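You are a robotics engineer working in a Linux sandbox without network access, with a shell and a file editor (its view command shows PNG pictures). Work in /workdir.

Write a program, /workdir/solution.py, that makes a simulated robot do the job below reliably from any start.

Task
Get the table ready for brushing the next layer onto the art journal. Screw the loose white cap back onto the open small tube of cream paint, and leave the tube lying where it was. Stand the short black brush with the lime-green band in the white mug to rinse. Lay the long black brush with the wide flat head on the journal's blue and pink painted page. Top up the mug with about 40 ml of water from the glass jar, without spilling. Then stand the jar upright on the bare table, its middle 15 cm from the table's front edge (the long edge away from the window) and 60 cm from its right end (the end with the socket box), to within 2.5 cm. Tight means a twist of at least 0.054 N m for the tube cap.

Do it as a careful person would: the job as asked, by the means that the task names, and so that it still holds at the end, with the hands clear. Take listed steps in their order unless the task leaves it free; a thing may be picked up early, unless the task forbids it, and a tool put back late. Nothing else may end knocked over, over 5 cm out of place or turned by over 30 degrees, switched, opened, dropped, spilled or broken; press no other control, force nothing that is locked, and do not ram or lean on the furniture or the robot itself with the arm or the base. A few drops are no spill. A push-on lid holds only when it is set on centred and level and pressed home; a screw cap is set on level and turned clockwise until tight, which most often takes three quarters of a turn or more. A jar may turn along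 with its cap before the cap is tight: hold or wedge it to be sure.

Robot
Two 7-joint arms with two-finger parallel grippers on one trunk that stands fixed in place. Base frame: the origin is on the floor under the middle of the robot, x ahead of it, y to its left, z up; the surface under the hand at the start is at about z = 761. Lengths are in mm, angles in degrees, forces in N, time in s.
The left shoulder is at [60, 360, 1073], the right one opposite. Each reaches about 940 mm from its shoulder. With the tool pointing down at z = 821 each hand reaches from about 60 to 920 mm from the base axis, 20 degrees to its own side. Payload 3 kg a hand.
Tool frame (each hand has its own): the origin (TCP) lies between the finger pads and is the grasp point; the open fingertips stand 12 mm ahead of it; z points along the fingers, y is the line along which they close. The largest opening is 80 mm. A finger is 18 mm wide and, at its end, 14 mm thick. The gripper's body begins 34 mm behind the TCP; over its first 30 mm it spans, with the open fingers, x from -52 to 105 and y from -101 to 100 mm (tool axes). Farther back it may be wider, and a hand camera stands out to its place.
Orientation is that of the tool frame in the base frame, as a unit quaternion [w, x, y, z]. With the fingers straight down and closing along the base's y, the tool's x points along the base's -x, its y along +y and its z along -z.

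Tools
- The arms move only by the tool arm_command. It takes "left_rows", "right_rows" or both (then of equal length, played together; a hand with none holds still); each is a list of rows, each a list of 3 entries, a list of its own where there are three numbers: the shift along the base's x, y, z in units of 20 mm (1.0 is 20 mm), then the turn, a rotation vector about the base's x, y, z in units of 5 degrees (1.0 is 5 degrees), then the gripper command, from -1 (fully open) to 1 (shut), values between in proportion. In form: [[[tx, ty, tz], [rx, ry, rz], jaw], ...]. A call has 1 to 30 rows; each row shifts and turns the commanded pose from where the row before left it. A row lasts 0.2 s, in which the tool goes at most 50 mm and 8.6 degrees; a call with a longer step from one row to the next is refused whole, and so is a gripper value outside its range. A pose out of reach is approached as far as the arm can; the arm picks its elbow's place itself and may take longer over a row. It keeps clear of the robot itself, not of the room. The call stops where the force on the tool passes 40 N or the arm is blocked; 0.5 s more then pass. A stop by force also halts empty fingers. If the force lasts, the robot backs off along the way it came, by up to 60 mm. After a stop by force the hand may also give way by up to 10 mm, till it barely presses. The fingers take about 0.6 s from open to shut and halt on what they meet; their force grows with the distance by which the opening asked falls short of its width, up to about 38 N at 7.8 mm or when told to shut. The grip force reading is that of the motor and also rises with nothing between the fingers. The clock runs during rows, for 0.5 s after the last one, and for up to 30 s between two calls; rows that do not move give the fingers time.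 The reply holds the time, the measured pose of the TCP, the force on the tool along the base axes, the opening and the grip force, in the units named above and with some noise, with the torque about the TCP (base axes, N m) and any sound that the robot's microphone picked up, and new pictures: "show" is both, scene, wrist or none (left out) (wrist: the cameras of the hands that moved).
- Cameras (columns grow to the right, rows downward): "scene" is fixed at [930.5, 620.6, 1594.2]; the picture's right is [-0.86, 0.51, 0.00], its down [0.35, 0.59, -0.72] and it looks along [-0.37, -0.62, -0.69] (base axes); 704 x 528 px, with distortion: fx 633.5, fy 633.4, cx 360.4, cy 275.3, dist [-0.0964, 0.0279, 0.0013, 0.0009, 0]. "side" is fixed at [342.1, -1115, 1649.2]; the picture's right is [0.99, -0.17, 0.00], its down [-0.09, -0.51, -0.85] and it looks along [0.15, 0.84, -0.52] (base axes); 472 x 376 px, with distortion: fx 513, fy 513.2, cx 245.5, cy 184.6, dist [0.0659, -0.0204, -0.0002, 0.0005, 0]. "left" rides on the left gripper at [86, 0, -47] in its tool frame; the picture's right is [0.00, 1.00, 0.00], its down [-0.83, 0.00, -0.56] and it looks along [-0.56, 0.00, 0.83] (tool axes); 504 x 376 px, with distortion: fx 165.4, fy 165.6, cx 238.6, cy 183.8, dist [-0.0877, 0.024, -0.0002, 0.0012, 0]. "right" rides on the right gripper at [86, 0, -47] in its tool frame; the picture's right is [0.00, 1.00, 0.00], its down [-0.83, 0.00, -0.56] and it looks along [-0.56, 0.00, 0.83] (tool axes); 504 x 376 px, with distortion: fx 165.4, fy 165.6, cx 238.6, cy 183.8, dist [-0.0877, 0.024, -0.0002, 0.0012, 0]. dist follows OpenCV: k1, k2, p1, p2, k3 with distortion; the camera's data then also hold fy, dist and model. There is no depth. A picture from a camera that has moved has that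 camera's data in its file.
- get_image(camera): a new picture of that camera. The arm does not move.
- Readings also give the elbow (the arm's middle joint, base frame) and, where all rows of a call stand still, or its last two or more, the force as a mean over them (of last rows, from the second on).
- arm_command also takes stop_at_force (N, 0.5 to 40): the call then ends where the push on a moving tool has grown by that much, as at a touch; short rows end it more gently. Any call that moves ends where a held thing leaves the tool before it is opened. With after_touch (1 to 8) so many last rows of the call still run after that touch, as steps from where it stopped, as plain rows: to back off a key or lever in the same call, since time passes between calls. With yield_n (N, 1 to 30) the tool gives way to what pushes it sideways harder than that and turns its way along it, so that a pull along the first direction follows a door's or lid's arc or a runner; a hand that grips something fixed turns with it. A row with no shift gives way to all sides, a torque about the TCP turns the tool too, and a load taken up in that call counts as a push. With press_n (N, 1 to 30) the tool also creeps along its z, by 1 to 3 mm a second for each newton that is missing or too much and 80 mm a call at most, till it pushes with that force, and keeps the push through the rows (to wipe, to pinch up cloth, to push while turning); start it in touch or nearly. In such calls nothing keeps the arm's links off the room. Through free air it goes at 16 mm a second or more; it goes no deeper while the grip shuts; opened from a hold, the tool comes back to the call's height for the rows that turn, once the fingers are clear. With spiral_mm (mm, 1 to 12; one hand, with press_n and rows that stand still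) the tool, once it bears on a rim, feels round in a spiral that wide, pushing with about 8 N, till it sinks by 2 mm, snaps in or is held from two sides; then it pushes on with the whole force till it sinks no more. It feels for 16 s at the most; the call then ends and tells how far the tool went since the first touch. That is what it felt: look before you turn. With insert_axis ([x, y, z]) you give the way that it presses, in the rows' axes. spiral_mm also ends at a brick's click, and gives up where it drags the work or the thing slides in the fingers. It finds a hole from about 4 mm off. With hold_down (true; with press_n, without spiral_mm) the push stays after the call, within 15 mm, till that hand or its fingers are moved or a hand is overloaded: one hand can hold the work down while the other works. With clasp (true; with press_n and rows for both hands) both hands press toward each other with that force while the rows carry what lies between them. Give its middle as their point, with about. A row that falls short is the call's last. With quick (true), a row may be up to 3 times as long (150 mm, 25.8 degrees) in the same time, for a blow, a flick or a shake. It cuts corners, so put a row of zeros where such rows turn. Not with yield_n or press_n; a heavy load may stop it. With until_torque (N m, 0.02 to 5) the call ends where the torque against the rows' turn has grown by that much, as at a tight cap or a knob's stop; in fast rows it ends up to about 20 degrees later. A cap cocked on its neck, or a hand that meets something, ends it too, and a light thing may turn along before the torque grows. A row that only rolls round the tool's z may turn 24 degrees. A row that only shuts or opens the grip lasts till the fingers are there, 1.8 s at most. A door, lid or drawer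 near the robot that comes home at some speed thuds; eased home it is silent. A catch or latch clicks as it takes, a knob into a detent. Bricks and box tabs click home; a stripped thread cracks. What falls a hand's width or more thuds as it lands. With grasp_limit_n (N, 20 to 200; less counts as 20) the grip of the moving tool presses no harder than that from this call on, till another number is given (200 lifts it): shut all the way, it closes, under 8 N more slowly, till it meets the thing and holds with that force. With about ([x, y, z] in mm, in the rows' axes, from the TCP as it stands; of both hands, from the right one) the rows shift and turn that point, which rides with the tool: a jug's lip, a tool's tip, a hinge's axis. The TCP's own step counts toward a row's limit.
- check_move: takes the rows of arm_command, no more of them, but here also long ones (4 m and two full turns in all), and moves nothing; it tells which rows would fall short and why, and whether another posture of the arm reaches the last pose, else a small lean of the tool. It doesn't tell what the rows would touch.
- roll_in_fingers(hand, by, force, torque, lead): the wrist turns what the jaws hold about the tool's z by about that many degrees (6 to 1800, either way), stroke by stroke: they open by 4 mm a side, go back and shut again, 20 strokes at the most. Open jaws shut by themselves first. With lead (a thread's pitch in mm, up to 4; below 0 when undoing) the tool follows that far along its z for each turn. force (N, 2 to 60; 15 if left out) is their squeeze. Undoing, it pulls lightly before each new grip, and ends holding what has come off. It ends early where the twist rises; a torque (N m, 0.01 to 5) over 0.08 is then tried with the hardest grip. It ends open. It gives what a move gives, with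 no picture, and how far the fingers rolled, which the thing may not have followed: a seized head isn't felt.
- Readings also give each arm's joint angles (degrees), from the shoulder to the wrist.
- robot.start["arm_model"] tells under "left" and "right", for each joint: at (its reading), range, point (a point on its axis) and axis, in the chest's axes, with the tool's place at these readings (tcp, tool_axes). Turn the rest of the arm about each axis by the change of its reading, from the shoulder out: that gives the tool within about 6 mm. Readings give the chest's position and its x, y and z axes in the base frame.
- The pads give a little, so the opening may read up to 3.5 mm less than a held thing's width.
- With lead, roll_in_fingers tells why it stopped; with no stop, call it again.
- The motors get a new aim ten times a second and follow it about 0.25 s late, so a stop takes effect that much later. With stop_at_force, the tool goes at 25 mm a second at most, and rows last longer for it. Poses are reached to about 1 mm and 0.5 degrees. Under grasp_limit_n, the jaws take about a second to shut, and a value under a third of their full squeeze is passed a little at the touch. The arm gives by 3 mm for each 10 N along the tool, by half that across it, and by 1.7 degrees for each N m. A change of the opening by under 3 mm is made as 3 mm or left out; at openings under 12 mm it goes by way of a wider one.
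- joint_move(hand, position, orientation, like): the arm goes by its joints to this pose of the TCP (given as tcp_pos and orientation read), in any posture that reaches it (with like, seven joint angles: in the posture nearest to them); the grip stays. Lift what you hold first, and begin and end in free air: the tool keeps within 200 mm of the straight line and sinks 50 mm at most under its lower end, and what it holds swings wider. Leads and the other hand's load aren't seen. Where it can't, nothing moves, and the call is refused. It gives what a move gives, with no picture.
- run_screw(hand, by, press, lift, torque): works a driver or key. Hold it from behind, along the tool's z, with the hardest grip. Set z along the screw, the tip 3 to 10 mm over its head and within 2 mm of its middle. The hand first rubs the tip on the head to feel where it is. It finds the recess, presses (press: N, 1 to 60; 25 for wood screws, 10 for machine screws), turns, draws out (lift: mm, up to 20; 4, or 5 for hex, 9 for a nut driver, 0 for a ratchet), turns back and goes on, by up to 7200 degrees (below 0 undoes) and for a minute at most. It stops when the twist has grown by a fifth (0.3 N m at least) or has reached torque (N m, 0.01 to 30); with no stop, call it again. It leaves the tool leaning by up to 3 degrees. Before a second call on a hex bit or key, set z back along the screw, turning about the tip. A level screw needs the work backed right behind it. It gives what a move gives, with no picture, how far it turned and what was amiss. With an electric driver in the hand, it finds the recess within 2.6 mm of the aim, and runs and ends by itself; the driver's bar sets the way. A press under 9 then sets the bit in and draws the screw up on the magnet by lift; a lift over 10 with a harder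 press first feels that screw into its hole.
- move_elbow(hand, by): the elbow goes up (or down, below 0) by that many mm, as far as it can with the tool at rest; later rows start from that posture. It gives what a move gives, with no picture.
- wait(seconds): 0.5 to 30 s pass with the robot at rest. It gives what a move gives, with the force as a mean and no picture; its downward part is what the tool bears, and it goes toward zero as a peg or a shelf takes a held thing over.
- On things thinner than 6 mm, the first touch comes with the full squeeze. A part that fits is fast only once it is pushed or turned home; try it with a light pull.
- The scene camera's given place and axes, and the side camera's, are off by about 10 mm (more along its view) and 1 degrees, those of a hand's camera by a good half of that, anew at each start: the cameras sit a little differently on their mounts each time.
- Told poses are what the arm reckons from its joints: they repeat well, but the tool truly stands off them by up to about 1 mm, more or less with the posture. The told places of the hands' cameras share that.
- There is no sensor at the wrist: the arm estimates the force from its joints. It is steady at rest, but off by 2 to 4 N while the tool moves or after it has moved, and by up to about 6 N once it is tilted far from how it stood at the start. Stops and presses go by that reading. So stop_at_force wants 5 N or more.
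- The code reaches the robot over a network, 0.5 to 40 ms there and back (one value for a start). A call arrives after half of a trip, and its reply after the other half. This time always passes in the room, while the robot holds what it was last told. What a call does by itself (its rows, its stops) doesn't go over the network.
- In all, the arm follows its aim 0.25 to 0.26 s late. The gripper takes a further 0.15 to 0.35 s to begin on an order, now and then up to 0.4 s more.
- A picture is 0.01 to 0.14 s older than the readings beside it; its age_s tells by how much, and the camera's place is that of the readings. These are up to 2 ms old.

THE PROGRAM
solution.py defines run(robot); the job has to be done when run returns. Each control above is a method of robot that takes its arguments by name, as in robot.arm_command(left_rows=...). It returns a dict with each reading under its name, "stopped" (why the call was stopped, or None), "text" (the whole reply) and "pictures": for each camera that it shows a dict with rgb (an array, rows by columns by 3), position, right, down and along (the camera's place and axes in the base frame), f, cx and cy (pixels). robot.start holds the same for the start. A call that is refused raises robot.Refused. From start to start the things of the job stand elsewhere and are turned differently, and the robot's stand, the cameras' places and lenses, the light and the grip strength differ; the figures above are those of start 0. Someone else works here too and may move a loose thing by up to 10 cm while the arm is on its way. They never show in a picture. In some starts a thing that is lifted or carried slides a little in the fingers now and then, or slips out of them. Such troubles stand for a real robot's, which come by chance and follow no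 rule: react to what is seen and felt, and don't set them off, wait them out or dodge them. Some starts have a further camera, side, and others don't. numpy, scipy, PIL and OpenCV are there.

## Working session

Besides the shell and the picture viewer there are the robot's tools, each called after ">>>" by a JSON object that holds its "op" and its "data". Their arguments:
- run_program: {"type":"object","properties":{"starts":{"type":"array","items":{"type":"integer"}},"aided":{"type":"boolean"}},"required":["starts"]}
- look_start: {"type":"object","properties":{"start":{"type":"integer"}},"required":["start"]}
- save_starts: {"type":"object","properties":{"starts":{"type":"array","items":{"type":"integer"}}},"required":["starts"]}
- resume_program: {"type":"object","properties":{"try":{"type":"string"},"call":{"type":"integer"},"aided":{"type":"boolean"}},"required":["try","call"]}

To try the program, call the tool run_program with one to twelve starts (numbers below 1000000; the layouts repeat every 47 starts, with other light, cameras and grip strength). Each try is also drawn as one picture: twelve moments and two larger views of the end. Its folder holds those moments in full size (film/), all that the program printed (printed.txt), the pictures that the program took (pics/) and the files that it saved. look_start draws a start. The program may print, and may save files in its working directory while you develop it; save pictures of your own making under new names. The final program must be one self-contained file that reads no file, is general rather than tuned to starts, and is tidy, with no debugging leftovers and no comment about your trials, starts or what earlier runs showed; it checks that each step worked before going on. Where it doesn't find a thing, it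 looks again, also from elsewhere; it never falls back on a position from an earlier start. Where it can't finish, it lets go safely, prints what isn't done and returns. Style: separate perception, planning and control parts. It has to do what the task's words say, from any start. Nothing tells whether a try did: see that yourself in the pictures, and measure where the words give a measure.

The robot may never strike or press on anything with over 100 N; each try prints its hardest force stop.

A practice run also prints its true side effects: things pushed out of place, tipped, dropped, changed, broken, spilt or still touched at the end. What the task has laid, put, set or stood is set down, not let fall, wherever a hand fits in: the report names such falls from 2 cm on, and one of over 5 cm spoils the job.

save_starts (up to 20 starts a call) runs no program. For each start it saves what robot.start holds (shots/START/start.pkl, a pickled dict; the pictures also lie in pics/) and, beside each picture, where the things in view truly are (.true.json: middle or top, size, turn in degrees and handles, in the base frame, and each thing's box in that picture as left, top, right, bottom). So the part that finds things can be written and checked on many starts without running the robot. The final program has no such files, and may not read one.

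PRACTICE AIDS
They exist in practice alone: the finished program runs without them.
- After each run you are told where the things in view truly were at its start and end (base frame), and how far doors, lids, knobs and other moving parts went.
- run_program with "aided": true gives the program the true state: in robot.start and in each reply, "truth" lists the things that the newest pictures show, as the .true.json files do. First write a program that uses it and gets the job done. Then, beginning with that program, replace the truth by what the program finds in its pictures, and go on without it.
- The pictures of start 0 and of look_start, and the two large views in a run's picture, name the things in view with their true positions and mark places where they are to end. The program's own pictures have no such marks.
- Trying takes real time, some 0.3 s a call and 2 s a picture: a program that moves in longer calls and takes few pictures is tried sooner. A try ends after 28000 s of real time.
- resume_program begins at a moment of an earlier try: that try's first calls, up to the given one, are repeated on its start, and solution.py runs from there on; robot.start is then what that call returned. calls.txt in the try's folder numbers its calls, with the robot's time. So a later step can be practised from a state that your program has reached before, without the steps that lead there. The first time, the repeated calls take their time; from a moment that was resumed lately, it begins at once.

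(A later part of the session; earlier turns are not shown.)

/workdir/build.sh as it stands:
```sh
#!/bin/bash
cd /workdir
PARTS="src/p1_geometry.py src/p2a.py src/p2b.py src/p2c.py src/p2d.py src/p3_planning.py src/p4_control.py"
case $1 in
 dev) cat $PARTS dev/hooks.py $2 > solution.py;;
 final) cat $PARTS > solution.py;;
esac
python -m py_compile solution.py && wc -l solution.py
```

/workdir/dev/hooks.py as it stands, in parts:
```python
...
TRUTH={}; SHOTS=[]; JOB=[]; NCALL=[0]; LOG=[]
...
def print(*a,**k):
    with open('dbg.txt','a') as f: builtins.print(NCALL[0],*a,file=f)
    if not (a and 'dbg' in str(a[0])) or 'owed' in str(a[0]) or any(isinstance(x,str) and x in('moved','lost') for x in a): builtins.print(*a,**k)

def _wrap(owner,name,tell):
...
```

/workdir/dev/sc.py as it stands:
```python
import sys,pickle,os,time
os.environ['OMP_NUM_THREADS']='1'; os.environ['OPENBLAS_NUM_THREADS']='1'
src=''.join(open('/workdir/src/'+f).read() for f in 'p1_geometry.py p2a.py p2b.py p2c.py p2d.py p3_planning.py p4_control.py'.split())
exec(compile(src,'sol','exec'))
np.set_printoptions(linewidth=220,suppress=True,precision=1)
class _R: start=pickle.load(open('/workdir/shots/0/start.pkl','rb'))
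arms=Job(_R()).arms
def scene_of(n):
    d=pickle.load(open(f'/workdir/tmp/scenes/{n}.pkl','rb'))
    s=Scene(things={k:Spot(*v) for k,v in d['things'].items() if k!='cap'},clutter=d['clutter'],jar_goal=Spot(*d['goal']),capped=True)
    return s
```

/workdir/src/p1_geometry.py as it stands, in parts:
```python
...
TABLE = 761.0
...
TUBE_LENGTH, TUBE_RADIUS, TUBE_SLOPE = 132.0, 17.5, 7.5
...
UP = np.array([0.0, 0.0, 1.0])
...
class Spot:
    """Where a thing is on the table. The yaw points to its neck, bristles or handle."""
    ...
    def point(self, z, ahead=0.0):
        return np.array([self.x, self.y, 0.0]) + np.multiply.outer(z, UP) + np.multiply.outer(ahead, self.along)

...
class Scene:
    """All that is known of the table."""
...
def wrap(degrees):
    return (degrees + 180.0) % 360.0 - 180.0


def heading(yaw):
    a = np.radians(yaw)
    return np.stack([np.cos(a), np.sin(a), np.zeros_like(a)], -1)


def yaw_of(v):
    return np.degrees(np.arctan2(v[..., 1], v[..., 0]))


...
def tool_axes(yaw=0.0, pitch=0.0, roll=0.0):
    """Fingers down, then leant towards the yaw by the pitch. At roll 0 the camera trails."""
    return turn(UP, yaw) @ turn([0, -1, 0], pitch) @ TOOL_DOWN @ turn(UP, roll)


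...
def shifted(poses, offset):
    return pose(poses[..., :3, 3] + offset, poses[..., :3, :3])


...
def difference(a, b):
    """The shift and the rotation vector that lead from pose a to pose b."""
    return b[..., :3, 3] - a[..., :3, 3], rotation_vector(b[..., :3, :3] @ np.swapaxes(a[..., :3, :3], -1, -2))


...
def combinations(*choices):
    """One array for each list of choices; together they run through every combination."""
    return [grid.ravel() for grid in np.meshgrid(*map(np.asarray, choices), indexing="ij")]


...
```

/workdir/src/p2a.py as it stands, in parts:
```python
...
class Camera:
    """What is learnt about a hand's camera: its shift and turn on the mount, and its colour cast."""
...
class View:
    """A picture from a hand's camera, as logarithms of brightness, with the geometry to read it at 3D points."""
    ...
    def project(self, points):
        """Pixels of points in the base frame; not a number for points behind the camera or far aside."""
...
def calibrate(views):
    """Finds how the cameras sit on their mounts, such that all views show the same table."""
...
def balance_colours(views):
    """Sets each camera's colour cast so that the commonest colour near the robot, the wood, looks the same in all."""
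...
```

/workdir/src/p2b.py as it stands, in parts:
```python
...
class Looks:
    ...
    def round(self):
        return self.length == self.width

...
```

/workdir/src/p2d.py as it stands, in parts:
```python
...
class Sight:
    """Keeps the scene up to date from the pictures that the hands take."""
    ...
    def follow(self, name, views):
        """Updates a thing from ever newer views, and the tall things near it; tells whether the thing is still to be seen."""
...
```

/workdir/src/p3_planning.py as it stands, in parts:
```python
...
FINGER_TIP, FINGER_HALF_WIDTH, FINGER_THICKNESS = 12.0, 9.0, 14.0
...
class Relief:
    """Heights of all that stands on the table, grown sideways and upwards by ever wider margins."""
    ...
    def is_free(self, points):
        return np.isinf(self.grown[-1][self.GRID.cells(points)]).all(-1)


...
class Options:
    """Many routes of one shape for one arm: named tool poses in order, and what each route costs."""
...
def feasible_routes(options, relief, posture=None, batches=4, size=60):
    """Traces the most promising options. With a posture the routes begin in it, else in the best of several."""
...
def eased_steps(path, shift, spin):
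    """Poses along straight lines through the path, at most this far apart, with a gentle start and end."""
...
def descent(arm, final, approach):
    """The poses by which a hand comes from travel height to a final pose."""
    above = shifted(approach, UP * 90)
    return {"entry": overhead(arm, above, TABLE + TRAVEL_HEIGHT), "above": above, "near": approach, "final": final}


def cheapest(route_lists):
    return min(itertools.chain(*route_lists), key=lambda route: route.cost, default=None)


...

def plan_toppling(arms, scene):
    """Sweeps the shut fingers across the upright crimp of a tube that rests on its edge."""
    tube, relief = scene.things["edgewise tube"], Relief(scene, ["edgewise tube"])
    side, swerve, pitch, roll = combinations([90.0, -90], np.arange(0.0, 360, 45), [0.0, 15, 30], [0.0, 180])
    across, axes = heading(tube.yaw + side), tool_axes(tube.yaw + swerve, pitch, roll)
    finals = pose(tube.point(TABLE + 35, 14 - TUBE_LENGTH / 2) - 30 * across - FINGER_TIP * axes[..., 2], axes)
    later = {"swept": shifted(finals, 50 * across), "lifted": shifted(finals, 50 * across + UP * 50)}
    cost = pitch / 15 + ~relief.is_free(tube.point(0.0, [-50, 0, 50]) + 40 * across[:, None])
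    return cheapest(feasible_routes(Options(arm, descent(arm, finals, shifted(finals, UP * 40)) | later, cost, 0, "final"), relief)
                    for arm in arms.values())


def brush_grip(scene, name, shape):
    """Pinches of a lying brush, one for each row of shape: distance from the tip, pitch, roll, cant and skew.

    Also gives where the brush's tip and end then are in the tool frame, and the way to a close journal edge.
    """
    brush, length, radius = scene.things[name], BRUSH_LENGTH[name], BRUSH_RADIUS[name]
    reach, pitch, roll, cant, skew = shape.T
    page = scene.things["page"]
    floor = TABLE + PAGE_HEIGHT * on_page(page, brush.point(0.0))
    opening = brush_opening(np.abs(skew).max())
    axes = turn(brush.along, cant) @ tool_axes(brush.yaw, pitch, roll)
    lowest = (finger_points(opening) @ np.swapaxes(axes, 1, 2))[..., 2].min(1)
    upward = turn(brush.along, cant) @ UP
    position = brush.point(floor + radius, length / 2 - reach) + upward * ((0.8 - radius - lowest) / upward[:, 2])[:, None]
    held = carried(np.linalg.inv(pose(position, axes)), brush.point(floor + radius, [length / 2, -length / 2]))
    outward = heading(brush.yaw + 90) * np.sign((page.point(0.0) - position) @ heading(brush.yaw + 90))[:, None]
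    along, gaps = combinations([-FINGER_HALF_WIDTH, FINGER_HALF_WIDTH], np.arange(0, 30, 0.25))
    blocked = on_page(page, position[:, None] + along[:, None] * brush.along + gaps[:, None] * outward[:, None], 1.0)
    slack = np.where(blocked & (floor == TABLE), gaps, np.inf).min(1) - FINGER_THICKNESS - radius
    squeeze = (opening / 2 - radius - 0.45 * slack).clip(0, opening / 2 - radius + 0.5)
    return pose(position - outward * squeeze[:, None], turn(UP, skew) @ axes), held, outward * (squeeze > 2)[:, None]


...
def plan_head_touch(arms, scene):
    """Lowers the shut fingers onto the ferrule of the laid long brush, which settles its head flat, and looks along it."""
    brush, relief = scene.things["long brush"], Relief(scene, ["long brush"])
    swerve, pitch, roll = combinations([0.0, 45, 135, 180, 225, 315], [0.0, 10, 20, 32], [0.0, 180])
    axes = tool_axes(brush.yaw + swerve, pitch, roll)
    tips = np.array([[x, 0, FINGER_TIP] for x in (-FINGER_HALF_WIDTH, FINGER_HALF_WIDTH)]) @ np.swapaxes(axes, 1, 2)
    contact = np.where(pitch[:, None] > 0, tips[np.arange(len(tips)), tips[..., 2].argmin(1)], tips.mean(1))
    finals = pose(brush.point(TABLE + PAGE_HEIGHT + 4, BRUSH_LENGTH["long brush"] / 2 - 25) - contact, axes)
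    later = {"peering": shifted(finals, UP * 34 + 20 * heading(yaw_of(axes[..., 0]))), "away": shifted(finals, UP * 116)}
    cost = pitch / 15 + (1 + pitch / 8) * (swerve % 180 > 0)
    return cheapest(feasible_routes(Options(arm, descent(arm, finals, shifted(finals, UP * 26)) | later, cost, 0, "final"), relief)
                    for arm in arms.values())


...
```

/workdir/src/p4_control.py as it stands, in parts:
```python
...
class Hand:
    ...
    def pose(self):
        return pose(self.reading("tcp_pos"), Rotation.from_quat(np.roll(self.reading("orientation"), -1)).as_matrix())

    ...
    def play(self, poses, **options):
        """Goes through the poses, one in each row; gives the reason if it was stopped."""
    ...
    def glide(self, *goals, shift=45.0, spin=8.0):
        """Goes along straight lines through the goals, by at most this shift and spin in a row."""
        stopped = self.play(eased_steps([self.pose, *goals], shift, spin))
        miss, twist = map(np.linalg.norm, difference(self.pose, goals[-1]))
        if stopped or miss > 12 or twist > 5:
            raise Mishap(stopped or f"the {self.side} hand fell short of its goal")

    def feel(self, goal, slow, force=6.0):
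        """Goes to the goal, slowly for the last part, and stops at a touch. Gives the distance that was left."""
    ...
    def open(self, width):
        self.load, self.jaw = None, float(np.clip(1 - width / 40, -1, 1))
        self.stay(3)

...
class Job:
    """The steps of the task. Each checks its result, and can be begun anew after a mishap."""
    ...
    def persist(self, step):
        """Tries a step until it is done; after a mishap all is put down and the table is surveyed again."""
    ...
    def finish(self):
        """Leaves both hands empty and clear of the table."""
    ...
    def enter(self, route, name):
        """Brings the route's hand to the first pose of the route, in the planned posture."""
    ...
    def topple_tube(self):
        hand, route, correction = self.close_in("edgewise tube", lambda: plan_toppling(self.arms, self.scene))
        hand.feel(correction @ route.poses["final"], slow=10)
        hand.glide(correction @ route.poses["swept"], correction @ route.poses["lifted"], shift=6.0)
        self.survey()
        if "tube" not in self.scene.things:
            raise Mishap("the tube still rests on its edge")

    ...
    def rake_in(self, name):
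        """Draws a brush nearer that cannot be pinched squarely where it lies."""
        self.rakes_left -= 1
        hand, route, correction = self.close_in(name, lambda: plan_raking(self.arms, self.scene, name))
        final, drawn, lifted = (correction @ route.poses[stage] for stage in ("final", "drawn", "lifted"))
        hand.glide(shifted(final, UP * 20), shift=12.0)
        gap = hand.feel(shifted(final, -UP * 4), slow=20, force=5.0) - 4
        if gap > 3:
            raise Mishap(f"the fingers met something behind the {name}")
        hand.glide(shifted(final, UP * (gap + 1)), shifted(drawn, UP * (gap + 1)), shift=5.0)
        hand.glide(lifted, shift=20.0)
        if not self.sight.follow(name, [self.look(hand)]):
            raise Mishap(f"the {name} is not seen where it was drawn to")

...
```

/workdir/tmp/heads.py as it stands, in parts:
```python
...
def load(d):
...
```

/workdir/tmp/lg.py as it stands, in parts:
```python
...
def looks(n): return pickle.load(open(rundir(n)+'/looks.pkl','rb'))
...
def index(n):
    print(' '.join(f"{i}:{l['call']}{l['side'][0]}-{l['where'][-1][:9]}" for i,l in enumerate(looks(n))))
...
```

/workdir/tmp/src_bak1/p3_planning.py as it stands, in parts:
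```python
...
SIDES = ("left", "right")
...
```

```bash
cd /workdir && python - <<'E'
def sub(f,a,b):
    s=open(f).read(); assert s.count(a)==1,(f,a,s.count(a)); open(f,'w').write(s.replace(a,b))
P,K='src/p3_planning.py','src/p4_control.py'
s=open(P).read(); a=s.index("def plan_toppling("); b=s.index("def brush_grip(")
s=s[:a]+'''def plan_toppling(arms, scene):
    """Sets the shut fingers on the upper edge of a tube that rests on the other, and draws that edge sideways."""
    tube, relief = scene.things["edgewise tube"], Relief(scene, ["edgewise tube"])
    side, swerve, pitch, roll = combinations([90.0, -90], np.arange(0.0, 360, 45), [0.0, 15, 30], [0.0, 180])
    across, axes = heading(tube.yaw + side), tool_axes(tube.yaw + swerve, pitch, roll)
    finals = pose(tube.point(TABLE + 34, 22 - TUBE_LENGTH / 2) - FINGER_TIP * axes[..., 2], axes)
    later = {"drawn": shifted(finals, 36 * across), "lifted": shifted(finals, 36 * across + UP * 50)}
    cost = pitch / 15 + ~relief.is_free(tube.point(0.0, [-50, 0, 50]) + 40 * across[:, None])
    return cheapest(feasible_routes(Options(arm, descent(arm, finals, shifted(finals, UP * 36)) | later, cost, 0, "final"), relief)
                    for arm in arms.values())


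'''+s[b:]
open(P,'w').write(s)
sub(K,'''        hand.feel(correction @ route.poses["final"], slow=10)
        hand.glide(correction @ route.poses["swept"], correction @ route.poses["lifted"], shift=6.0)
''','''        final, drawn, lifted = (correction @ route.poses[stage] for stage in ("final", "drawn", "lifted"))
        hand.feel(final, slow=26)
        hand.play(eased_steps([hand.pose, shifted(hand.pose, difference(final, drawn)[0])], 1.5, 2.0), press_n=6)
        hand.glide(lifted, shift=15.0)
''')
E
cat > dev/x_topple.py <<'E'

def _run(robot):
    robot.start.setdefault('arm_model',pickle.load(open('/workdir/shots/0/start.pkl','rb'))['arm_model'])
    job=Job(robot); sc=job.scene
    sc.things={'page':Spot(667,72,1),'edgewise tube':Spot(440.7,79,-79)}; sc.jar_goal=Spot(365,-200)
    def close_in(name,plan):
        route=plan(); hand=job.enter(route,name); hand.open(route.opening); hand.glide(route.poses['above'],route.poses['near']); return hand,route,np.eye(4)
    job.close_in=close_in
    def survey():
        for l in LOG[-4:]: builtins.print(l[1],l[3]['left_tcp_pos'],l[3]['right_tcp_pos'],l[3]['left_ft_force'],l[3]['right_ft_force'],l[3]['stopped'])
        for s in SIDES: builtins.print([(t['centre'],t['yaw'],t['tilt']) for t in robot.get_image(camera=s)['truth'] if 'cream paint tube' in t['name']])
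        sc.things['tube']=1
    job.survey=survey
    job.topple_tube()
E
./build.sh dev dev/x_topple.py
```

```text
2647 solution.py
```

>>> {"op": "resume_program", "data": {"try": "059_start46", "call": 170, "aided": true}}

```text
start 46: the program ran to its end; ended at 337 s after 11 calls; force stops 0; side effects: cream tube was pushed out of place; picture: runs/065_start46/film.png
truly, at the start (base frame, mm): small cream paint tube middle [430.0, 130.0, 772.0], turned -90.0 degrees; lime-banded brush middle [638.0, -21.0, 766.0], turned 1.0 degrees; rinsing mug middle [833.0, -45.0, 810.0], turned -100.0 degrees; wide flat brush middle [734.0, -248.0, 767.0], turned -171.0 degrees; art journal middle [667.0, 72.0, 766.0], turned -89.0 degrees; water jar middle [936.0, -184.0, 825.0], turned -93.0 degrees; table front top [345.0, 50.0, 760.0], turned -90.0 degrees; wide flat brush bristles middle [621.0, -266.0, 766.0], turned to 0.1 degrees (shut -45.0, open 45.0); cream paint dab middle [589.0, -112.0, 765.0], slid to -0.0 (shut 0.0, open 1.0); pink grid ruler middle [524.0, 179.0, 762.0], turned -91.0 degrees; peach paint dab middle [615.0, -118.0, 765.0], slid to -0.0 (shut 0.0, open 1.0); pink paint dab middle [636.0, -121.0, 765.0], slid to -0.0 (shut 0.0, open 1.0); ribbon offcut middle [573.0, 321.0, 762.0], its own corners [[555.0, 338.0, 762.0], [579.0, 299.0, 762.0], [591.0, 305.0, 762.0], [568.0, 343.0, 762.0]], 100% lying open; red paint dab middle [663.0, -121.0, 765.0], slid to -0.0 (shut 0.0, open 1.0); clip lever middle [670.0, 151.0, 777.0], turned to -1.5 degrees (shut -31.0, open 30.0); paint palette middle [659.0, -106.0, 762.0], turned -92.0 degrees
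truly, at the end (base frame, mm): small cream paint tube middle [468.0, 91.0, 773.0], turned -161.0 degrees; lime-banded brush middle [638.0, -21.0, 766.0], turned 1.0 degrees; rinsing mug middle [833.0, -45.0, 810.0], turned -100.0 degrees; wide flat brush middle [734.0, -248.0, 767.0], turned -171.0 degrees; art journal middle [667.0, 72.0, 766.0], turned -89.0 degrees; water jar middle [936.0, -184.0, 825.0], turned -93.0 degrees; table front top [345.0, 50.0, 760.0], turned -90.0 degrees; pink grid ruler middle [524.0, 179.0, 762.0], turned -91.0 degrees; clip lever middle [670.0, 151.0, 777.0], turned to -1.5 degrees (shut -31.0, open 30.0); bulldog clip middle [669.0, 160.0, 769.0], turned -89.0 degrees; painted page middle [667.0, 72.0, 771.0], turned to -0.0 degrees (shut 0.0, open 180.0); ribbon offcut middle [573.0, 321.0, 762.0], its own corners [[555.0, 338.0, 762.0], [579.0, 299.0, 762.0], [591.0, 305.0, 762.0], [568.0, 343.0, 762.0]], 100% lying open; large pink paint tube middle [682.0, 237.0, 774.0], turned -82.0 degrees; cream paint dab middle [589.0, -112.0, 765.0], slid to -0.0 (shut 0.0, open 1.0); large peach paint tube middle [686.0, 290.0, 774.0], turned -90.0 degrees; tube cap middle [743.0, 208.0, 779.0], turned 100.0 degrees
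truly, parts that move: wide flat brush bristles turns from -45 (shut) to 45 (open) degrees: 0.1 at the start, 0.1 to 0.1 on the way, 0.1 at the end; cream paint dab slides from 0 (shut) to 1 (open) mm: -0 at the start, -0 to -0 on the way, -0 at the end; peach paint dab slides from 0 (shut) to 1 (open) mm: -0 at the start, -0 to -0 on the way, -0 at the end; pink paint dab slides from 0 (shut) to 1 (open) mm: -0 at the start, -0 to -0 on the way, -0 at the end; red paint dab slides from 0 (shut) to 1 (open) mm: -0 at the start, -0 to -0 on the way, -0 at the end; clip lever turns from -31 (shut) to 30 (open) degrees: -1.5 at the start, -1.5 to -1.5 on the way, -1.5 at the end; painted page turns from 0 (shut) to 180 (open) degrees: -0 at the start, -0 to -0 on the way, -0 at the end
arm_command [350.0, 530.0, 1111.1] [432.0, 122.5, 833.5] [0.2, 0.1, 0.0] [0.9, -0.8, -1.1] None
arm_command [349.9, 530.1, 1111.1] [432.4, 122.8, 819.3] [0.3, 0.2, 0.1] [0.2, -2.3, 1.0] stopped in row 14 (right hand): the force on the tool changed by as much as was asked; the commanded pose now lies on the row's line, as far along as the tool got
arm_command [349.8, 530.0, 1111.2] [468.0, 131.3, 786.0] [0.5, -0.2, 0.1] [-3.6, -2.1, 4.7] None
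arm_command [349.8, 530.1, 1111.1] [468.0, 128.1, 853.9] [0.5, -0.3, -0.1] [-0.9, 0.8, -2.3] None
[([468.0, 91.0, 773.0], -161.0, 81)]
[([468.0, 91.0, 773.0], -161.0, 81)]
cpu 1
```

```bash
cd /workdir && cat > dev/x_turn.py <<'E'

def _hr(r,v,b):
    t=TRUTH.get('wide flat brush',{})
    builtins.print('ROLL',NCALL[0],round(float(r),1),'true',t.get('tilt'),'pitch',round(np.degrees(np.arccos(np.clip(-v.tool[2,2],-1,1)))),'swerve',round(float(wrap(yaw_of(v.tool[:3,0])-b.yaw))))
_wrap(_G,'head_roll',_hr)
ATTEMPTS=2
def _run(robot):
    job=Job(robot); job.turnovers_left=0
    job.persist(job.lay_long_brush)
    for k in range(2):
        builtins.print('FORCE',NCALL[0],job.scene.head_askew); job.scene.head_askew=True; job.turnovers_left=1
        if not job.persist(job.lay_long_brush): break
    job.finish()
    builtins.print('askew',job.scene.head_askew,job.turnovers_left)
E
./build.sh dev dev/x_turn.py
```

```text
2647 solution.py
```

>>> {"op": "run_program", "data": {"starts": [159,154,163,157], "aided": true}}

```text
start 159: the program ran to its end; ended at 396 s after 216 calls; force stops 0; side effects: none; picture: runs/066_start159/film.png
truly, at the start (base frame, mm): small cream paint tube middle [480.0, 80.0, 772.0], turned -90.0 degrees; lime-banded brush middle [662.0, -235.0, 766.0], turned -10.0 degrees; rinsing mug middle [883.0, -95.0, 810.0], turned -100.0 degrees; wide flat brush middle [876.0, -301.0, 767.0], turned -170.0 degrees; art journal middle [717.0, 22.0, 766.0], turned -89.0 degrees; water jar middle [867.0, -190.0, 825.0], turned -112.0 degrees; table front top [395.0, 0.0, 760.0], turned -90.0 degrees; pink grid ruler middle [574.0, 129.0, 762.0], turned -91.0 degrees; clip lever middle [720.0, 101.0, 777.0], turned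 to -1.5 degrees (shut -31.0, open 30.0); ribbon offcut middle [623.0, 271.0, 762.0], its own corners [[605.0, 288.0, 762.0], [628.0, 250.0, 762.0], [641.0, 255.0, 762.0], [618.0, 293.0, 762.0]], 100% lying open; large pink paint tube middle [732.0, 187.0, 774.0], turned -82.0 degrees; bulldog clip middle [719.0, 110.0, 769.0], turned -89.0 degrees; large peach paint tube middle [736.0, 240.0, 774.0], turned -90.0 degrees; tube cap middle [793.0, 158.0, 779.0], turned 100.0 degrees; painted page middle [717.0, 23.0, 771.0], turned to -0.0 degrees (shut 0.0, open 180.0); nozzle cap middle [824.0, 201.0, 783.0], turned -82.0 degrees
truly, at the end (base frame, mm): small cream paint tube middle [480.0, 80.0, 772.0], turned -90.0 degrees; lime-banded brush middle [662.0, -235.0, 766.0], turned -10.0 degrees; rinsing mug middle [883.0, -95.0, 810.0], turned -100.0 degrees; wide flat brush middle [710.0, 9.0, 777.0], turned 33.0 degrees; art journal middle [719.0, 20.0, 766.0], turned -89.0 degrees; water jar middle [867.0, -190.0, 825.0], turned -112.0 degrees; table front top [395.0, 0.0, 760.0], turned -90.0 degrees; white canvas board middle [612.0, 530.0, 761.0], turned -87.0 degrees
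truly, parts that move: clip lever turns from -31 (shut) to 30 (open) degrees: -1.5 at the start, -1.5 to -1.2 on the way, -1.5 at the end; painted page turns from 0 (shut) to 180 (open) degrees: -0 at the start, -0 to -0 on the way, -0 at the end; cream paint dab slides from 0 (shut) to 1 (open) mm: -0 at the start, -0 to -0 on the way, -0 at the end; peach paint dab slides from 0 (shut) to 1 (open) mm: -0 at the start, -0 to -0 on the way, -0 at the end; pink paint dab slides from 0 (shut) to 1 (open) mm: -0 at the start, -0 to -0 on the way, -0 at the end; red paint dab slides from 0 (shut) to 1 (open) mm: -0 at the start, -0 to -0 on the way, -0 at the end; lime-banded brush bristles turns from -45 (shut) to 45 (open) degrees: 0.1 at the start, 0.1 to 0.1 on the way, 0.1 at the end; heat tool switch slides from 0 (shut) to 12 (open) mm: 0 at the start, 0 to 0 on the way, 0 at the end
ROLL 92 0.0 true 1 pitch 0 swerve -180
FORCE 92 False
ROLL 153 0.0 true 156 pitch 0 swerve -180
FORCE 153 False
ROLL 214 0.0 true 0 pitch 0 swerve 175
askew False 0
cpu 61

start 154: the program ran to its end; ended at 403 s after 216 calls; force stops 0; side effects: none; picture: runs/066_start154/film.png
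truly, at the start (base frame, mm): small cream paint tube middle [480.0, 180.0, 772.0], turned -90.0 degrees; lime-banded brush middle [688.0, 29.0, 766.0], turned 1.0 degrees; rinsing mug middle [869.0, -47.0, 810.0], turned 155.0 degrees; wide flat brush middle [647.0, -141.0, 767.0], turned 0.0 degrees; art journal middle [717.0, 122.0, 766.0], turned -89.0 degrees; water jar middle [884.0, -241.0, 825.0], turned 115.0 degrees; table front top [395.0, 100.0, 760.0], turned -90.0 degrees; pink grid ruler middle [574.0, 229.0, 762.0], turned -91.0 degrees; clip lever middle [720.0, 201.0, 777.0], turned to -1.5 degrees (shut -31.0, open 30.0); bulldog clip middle [719.0, 210.0, 769.0], turned -89.0 degrees; ribbon offcut middle [623.0, 371.0, 762.0], its own corners [[605.0, 388.0, 762.0], [629.0, 349.0, 762.0], [641.0, 354.0, 762.0], [618.0, 393.0, 762.0]], 100% lying open; painted page middle [717.0, 122.0, 771.0], turned to -0.0 degrees (shut 0.0, open 180.0); large pink paint tube middle [732.0, 287.0, 774.0], turned -82.0 degrees; large peach paint tube middle [736.0, 340.0, 774.0], turned -90.0 degrees; tube cap middle [450.0, 40.0, 769.0], turned -90.0 degrees; tube cap middle [793.0, 258.0, 779.0], turned 100.0 degrees
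truly, at the end (base frame, mm): small cream paint tube middle [480.0, 180.0, 772.0], turned -90.0 degrees; lime-banded brush middle [688.0, 29.0, 766.0], turned 1.0 degrees; rinsing mug middle [869.0, -47.0, 810.0], turned 155.0 degrees; wide flat brush middle [711.0, 112.0, 777.0], turned 32.0 degrees; art journal middle [719.0, 118.0, 766.0], turned -89.0 degrees; water jar middle [884.0, -241.0, 825.0], turned 115.0 degrees; table front top [395.0, 100.0, 760.0], turned -90.0 degrees; white canvas board middle [612.0, 630.0, 761.0], turned -87.0 degrees
truly, parts that move: clip lever turns from -31 (shut) to 30 (open) degrees: -1.5 at the start, -1.5 to -1.2 on the way, -1.5 at the end; painted page turns from 0 (shut) to 180 (open) degrees: -0 at the start, -0 to -0 on the way, -0 at the end; cream paint dab slides from 0 (shut) to 1 (open) mm: -0 at the start, -0 to -0 on the way, -0 at the end; peach paint dab slides from 0 (shut) to 1 (open) mm: -0 at the start, -0 to -0 on the way, -0 at the end; pink paint dab slides from 0 (shut) to 1 (open) mm: -0 at the start, -0 to -0 on the way, -0 at the end; lime-banded brush bristles turns from -45 (shut) to 45 (open) degrees: 0.1 at the start, 0.1 to 0.1 on the way, 0.1 at the end; red paint dab slides from 0 (shut) to 1 (open) mm: -0 at the start, -0 to -0 on the way, -0 at the end; wide flat brush bristles turns from -45 (shut) to 45 (open) degrees: 0.1 at the start, -3.1 to 3.1 on the way, 0.1 at the end
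ROLL 92 0.0 true 1 pitch 0 swerve -173
FORCE 92 False
ROLL 153 0.0 true 156 pitch 0 swerve -175
FORCE 153 False
ROLL 214 0.0 true 0 pitch 0 swerve 176
askew False 0
cpu 78

start 163: the program ran to its end; ended at 407 s after 216 calls; force stops 0; side effects: none; picture: runs/066_start163/film.png
truly, at the start (base frame, mm): small cream paint tube middle [480.0, 180.0, 772.0], turned -90.0 degrees; lime-banded brush middle [688.0, 29.0, 766.0], turned 1.0 degrees; rinsing mug middle [883.0, 5.0, 810.0], turned -100.0 degrees; wide flat brush middle [602.0, -258.0, 767.0], turned 3.0 degrees; art journal middle [717.0, 122.0, 766.0], turned -89.0 degrees; water jar middle [869.0, -191.0, 825.0], turned -117.0 degrees; table front top [395.0, 100.0, 760.0], turned -90.0 degrees; clip lever middle [720.0, 201.0, 777.0], turned to -1.5 degrees (shut -31.0, open 30.0); large pink paint tube middle [732.0, 287.0, 774.0], turned -82.0 degrees; pink grid ruler middle [574.0, 229.0, 762.0], turned -91.0 degrees; bulldog clip middle [719.0, 210.0, 769.0], turned -89.0 degrees; large peach paint tube middle [736.0, 340.0, 774.0], turned -90.0 degrees; ribbon offcut middle [623.0, 371.0, 762.0], its own corners [[605.0, 388.0, 762.0], [629.0, 349.0, 762.0], [641.0, 354.0, 762.0], [618.0, 393.0, 762.0]], 100% lying open; tube cap middle [793.0, 258.0, 779.0], turned 100.0 degrees; nozzle cap middle [824.0, 300.0, 783.0], turned -82.0 degrees; painted page middle [717.0, 122.0, 771.0], turned to -0.0 degrees (shut 0.0, open 180.0)
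truly, at the end (base frame, mm): small cream paint tube middle [480.0, 180.0, 772.0], turned -90.0 degrees; lime-banded brush middle [688.0, 29.0, 766.0], turned 1.0 degrees; rinsing mug middle [883.0, 5.0, 810.0], turned -100.0 degrees; wide flat brush middle [713.0, 111.0, 777.0], turned 34.0 degrees; art journal middle [720.0, 119.0, 766.0], turned -89.0 degrees; water jar middle [869.0, -191.0, 825.0], turned -117.0 degrees; table front top [395.0, 100.0, 760.0], turned -90.0 degrees; white canvas board middle [612.0, 630.0, 761.0], turned -87.0 degrees
truly, parts that move: clip lever turns from -31 (shut) to 30 (open) degrees: -1.5 at the start, -1.5 to -1.2 on the way, -1.5 at the end; painted page turns from 0 (shut) to 180 (open) degrees: -0 at the start, -0 to -0 on the way, -0 at the end; cream paint dab slides from 0 (shut) to 1 (open) mm: -0 at the start, -0 to -0 on the way, -0 at the end; peach paint dab slides from 0 (shut) to 1 (open) mm: -0 at the start, -0 to -0 on the way, -0 at the end; pink paint dab slides from 0 (shut) to 1 (open) mm: -0 at the start, -0 to -0 on the way, -0 at the end; lime-banded brush bristles turns from -45 (shut) to 45 (open) degrees: 0.1 at the start, 0.1 to 0.1 on the way, 0.1 at the end; wide flat brush bristles turns from -45 (shut) to 45 (open) degrees: 0.1 at the start, -3.1 to 2.6 on the way, 0.1 at the end; red paint dab slides from 0 (shut) to 1 (open) mm: -0 at the start, -0 to -0 on the way, -0 at the end
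ROLL 92 0.0 true 1 pitch 0 swerve -179
FORCE 92 False
ROLL 153 0.0 true 156 pitch 0 swerve 170
FORCE 153 False
ROLL 214 0.0 true 0 pitch 0 swerve 174
askew False 0
cpu 78

start 157: the program ran to its end; ended at 424 s after 216 calls; force stops 0; side effects: none; picture: runs/066_start157/film.png
truly, at the start (base frame, mm): small cream paint tube middle [430.0, 280.0, 772.0], turned -90.0 degrees; lime-banded brush middle [929.0, 259.0, 766.0], turned -98.0 degrees; rinsing mug middle [833.0, 105.0, 810.0], turned -100.0 degrees; wide flat brush middle [710.0, -212.0, 766.0], turned -161.0 degrees; art journal middle [667.0, 222.0, 766.0], turned -89.0 degrees; water jar middle [888.0, -105.0, 825.0], turned -134.0 degrees; table front top [345.0, 200.0, 760.0], turned -90.0 degrees; pink grid ruler middle [524.0, 329.0, 762.0], turned -91.0 degrees; heat tool switch middle [736.0, -271.0, 816.0], slid to 0.0 (shut 0.0, open 12.0); clip lever middle [670.0, 301.0, 777.0], turned to -1.5 degrees (shut -31.0, open 30.0); tube cap middle [400.0, 140.0, 769.0], turned -90.0 degrees; painted page middle [667.0, 222.0, 771.0], turned to -0.0 degrees (shut 0.0, open 180.0); bulldog clip middle [669.0, 310.0, 769.0], turned -89.0 degrees; pink paint dab middle [636.0, 29.0, 765.0], slid to -0.0 (shut 0.0, open 1.0); red paint dab middle [663.0, 29.0, 765.0], slid to -0.0 (shut 0.0, open 1.0); peach paint dab middle [615.0, 32.0, 765.0], slid to -0.0 (shut 0.0, open 1.0)
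truly, at the end (base frame, mm): small cream paint tube middle [430.0, 280.0, 772.0], turned -90.0 degrees; lime-banded brush middle [929.0, 259.0, 766.0], turned -98.0 degrees; rinsing mug middle [833.0, 105.0, 810.0], turned -100.0 degrees; wide flat brush middle [676.0, 216.0, 777.0], turned -149.0 degrees; art journal middle [671.0, 217.0, 766.0], turned -89.0 degrees; water jar middle [888.0, -105.0, 825.0], turned -134.0 degrees; table front top [345.0, 200.0, 760.0], turned -90.0 degrees; ribbon offcut middle [574.0, 471.0, 762.0], its own corners [[555.0, 488.0, 762.0], [579.0, 449.0, 762.0], [591.0, 455.0, 762.0], [568.0, 493.0, 762.0]], 100% lying open; pink grid ruler middle [524.0, 329.0, 762.0], turned -91.0 degrees
truly, parts that move: heat tool switch slides from 0 (shut) to 12 (open) mm: 0 at the start, 0 to 0 on the way, 0 at the end; clip lever turns from -31 (shut) to 30 (open) degrees: -1.5 at the start, -1.5 to -1.2 on the way, -1.5 at the end; painted page turns from 0 (shut) to 180 (open) degrees: -0 at the start, -0 to -0 on the way, -0 at the end; pink paint dab slides from 0 (shut) to 1 (open) mm: -0 at the start, -0 to -0 on the way, -0 at the end; red paint dab slides from 0 (shut) to 1 (open) mm: -0 at the start, -0 to -0 on the way, -0 at the end; peach paint dab slides from 0 (shut) to 1 (open) mm: -0 at the start, -0 to -0 on the way, -0 at the end; cream paint dab slides from 0 (shut) to 1 (open) mm: -0 at the start, -0 to -0 on the way, -0 at the end; lime-banded brush bristles turns from -45 (shut) to 45 (open) degrees: 0.1 at the start, 0.1 to 0.1 on the way, 0.1 at the end
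ROLL 92 0.0 true 1 pitch 0 swerve -173
FORCE 92 False
ROLL 153 0.0 true 156 pitch 0 swerve 180
FORCE 153 False
  dbg follow relocate long brush moved Spot(x=666.6401688474891, y=213.29401729926826, yaw=-141.85186108012354)
ROLL 214 0.0 true 1 pitch 0 swerve 177
askew False 0
cpu 77
```

```bash
cd /workdir && ./build.sh final
```

```text
2559 solution.py
```

```bash
cd /workdir && cat > tmp/roll2.py <<'E'
exec(open('/workdir/dev/sc.py').read())
import glob
from PIL import Image
def data(d):
    S=pickle.load(open(d+'/looks.pkl','rb')); cams={s:Camera() for s in SIDES}
    mk=lambda s:View(cams[s['side']],s['pic'],s['pose'],s['width'])
    vs=[mk(s) for s in S[:11]]; calibrate(vs); balance_colours(vs)
    out=[]; idx=[i for i,s in enumerate(S) if s['where'][-1]=='settle_head']
    for a,b in zip(idx[::2],idx[1::2]):
        t=[t for t in S[a]['truth'] if t['name']=='wide flat brush'][0]
        page=Spot(*S[a]['things']['page']); va,vb=mk(S[a]),mk(S[b])
        sc=Scene(things={'page':page,'long brush':Spot(*S[a]['things']['long brush'])}); Sight(sc).follow('long brush',[va,vb])
        out.append((d,va,vb,sc.things['long brush'],t))
    j=[(s['call'],s['where'][-1],t['centre']) for s in S for t in s['truth'] or [] if t['name']=='art journal']
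    print(d,[x for x,y in zip(j[1:],j) if x[2]!=y[2]])
    return out
if __name__=='__main__':
    R=sum([data(d) for d in sorted(glob.glob('runs/066_start*'))],[])
    pickle.dump(R,open('tmp/roll2.pkl','wb'))
    tiles=[]
    for d,va,vb,b,t in R:
        print(d,t['tilt'],t['centre'],t['yaw'],b)
        c=va.project(b.point(TABLE+16,100)[None])[0].astype(int)
        im=(np.exp(va.raw)-12).clip(0,255).astype(np.uint8); m=np.isnan(va.image[...,0]); im[m]=im[m]//2
        tiles.append(cv2.resize(im[max(c[1]-40,0):c[1]+40,c[0]-40:c[0]+40],(320,320),interpolation=cv2.INTER_CUBIC))
    Image.fromarray(np.vstack([np.hstack(tiles[k::3]) for k in range(3)])).save('tmp/o.png')
E
python tmp/roll2.py
```

```text
runs/066_start154 [(108, 'pinch_brush', [718.0, 122.0, 766.0]), (169, 'pinch_brush', [720.0, 118.0, 766.0]), (187, 'close_in', [719.0, 118.0, 766.0])]
runs/066_start157 [(89, 'settle_head', [668.0, 222.0, 766.0]), (108, 'pinch_brush', [669.0, 219.0, 766.0]), (169, 'pinch_brush', [671.0, 217.0, 766.0])]
runs/066_start159 [(89, 'settle_head', [718.0, 22.0, 766.0]), (108, 'pinch_brush', [717.0, 22.0, 766.0]), (169, 'pinch_brush', [719.0, 20.0, 766.0])]
runs/066_start163 [(89, 'settle_head', [717.0, 121.0, 766.0]), (108, 'pinch_brush', [719.0, 119.0, 766.0]), (169, 'pinch_brush', [720.0, 118.0, 766.0]), (201, 'lay_brush', [719.0, 119.0, 766.0]), (211, 'settle_head', [720.0, 119.0, 766.0])]
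runs/066_start154 1 [732.0, 118.0, 777.0] -158.0 Spot(x=722.6999999999999, y=114.39999999999999, yaw=-158.32032238335762)
runs/066_start154 156 [706.0, 126.0, 776.0] 24.0 Spot(x=715.9, y=132.09999999999997, yaw=23.998792501695707)
runs/066_start154 0 [711.0, 112.0, 777.0] 32.0 Spot(x=720.7999999999996, y=118.99999999999999, yaw=32.252113122032554)
runs/066_start157 1 [679.0, 219.0, 777.0] -158.0 Spot(x=669.6999999999997, y=214.40000000000003, yaw=-158.52495016733295)
runs/066_start157 156 [673.0, 218.0, 776.0] -143.0 Spot(x=671.157109114443, y=205.50425149982897, yaw=-151.70402403482316)
runs/066_start157 1 [676.0, 216.0, 777.0] -149.0 Spot(x=667.857109114443, y=209.20425149982896, yaw=-148.63460727519376)
runs/066_start159 1 [707.0, 17.0, 777.0] 28.0 Spot(x=715.6, y=22.3, yaw=28.33690152197192)
runs/066_start159 156 [705.0, 17.0, 776.0] 28.0 Spot(x=713.6999999999999, y=22.200000000000003, yaw=27.72301817004604)
runs/066_start159 0 [710.0, 9.0, 777.0] 33.0 Spot(x=718.7000000000002, y=14.5, yaw=32.83871276942839)
runs/066_start163 1 [727.0, 126.0, 777.0] -152.0 Spot(x=719.2999999999998, y=120.49999999999999, yaw=-152.0177866369186)
runs/066_start163 156 [713.0, 109.0, 776.0] 39.0 Spot(x=721.1999999999999, y=115.89999999999999, yaw=38.9639044364222)
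runs/066_start163 0 [713.0, 111.0, 777.0] 34.0 Spot(x=721.8000000000001, y=117.8, yaw=34.462093188965724)
```

View /workdir/tmp/o.png

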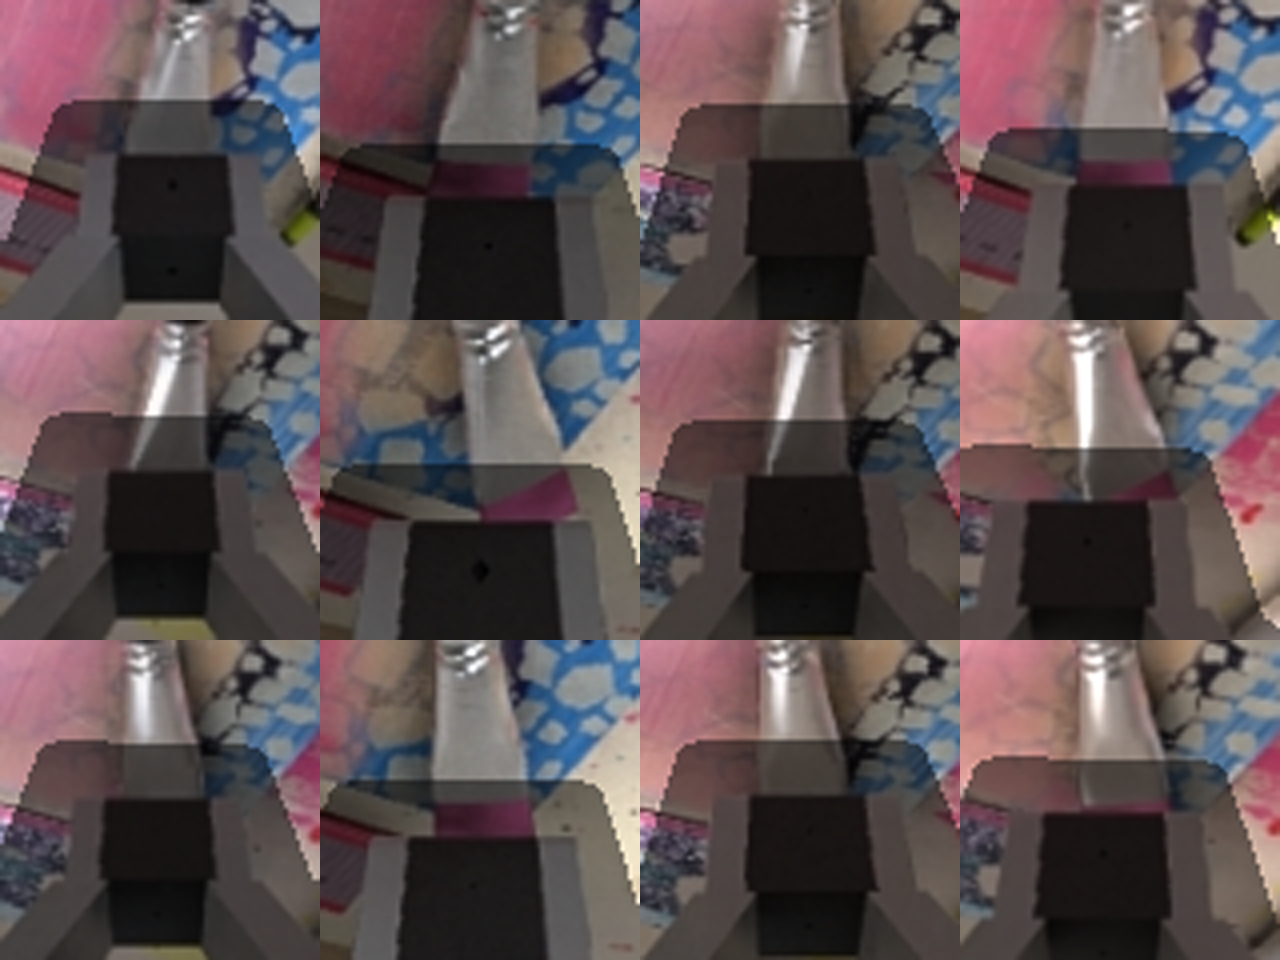

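```bash
cd /workdir && sed -i 's/shifted(finals, UP \* 34 + 20 \* heading(yaw_of(axes\[..., 0\])))/shifted(finals, UP * 34 - 10 * heading(yaw_of(axes[..., 0])))/' src/p3_planning.py && grep -n '"peering"' src/p3_planning.py && ./build.sh dev dev/x_turn.py
```

```text
627:    later = {"peering": shifted(finals, UP * 34 - 10 * heading(yaw_of(axes[..., 0]))), "away": shifted(finals, UP * 116)}
2647 solution.py
```

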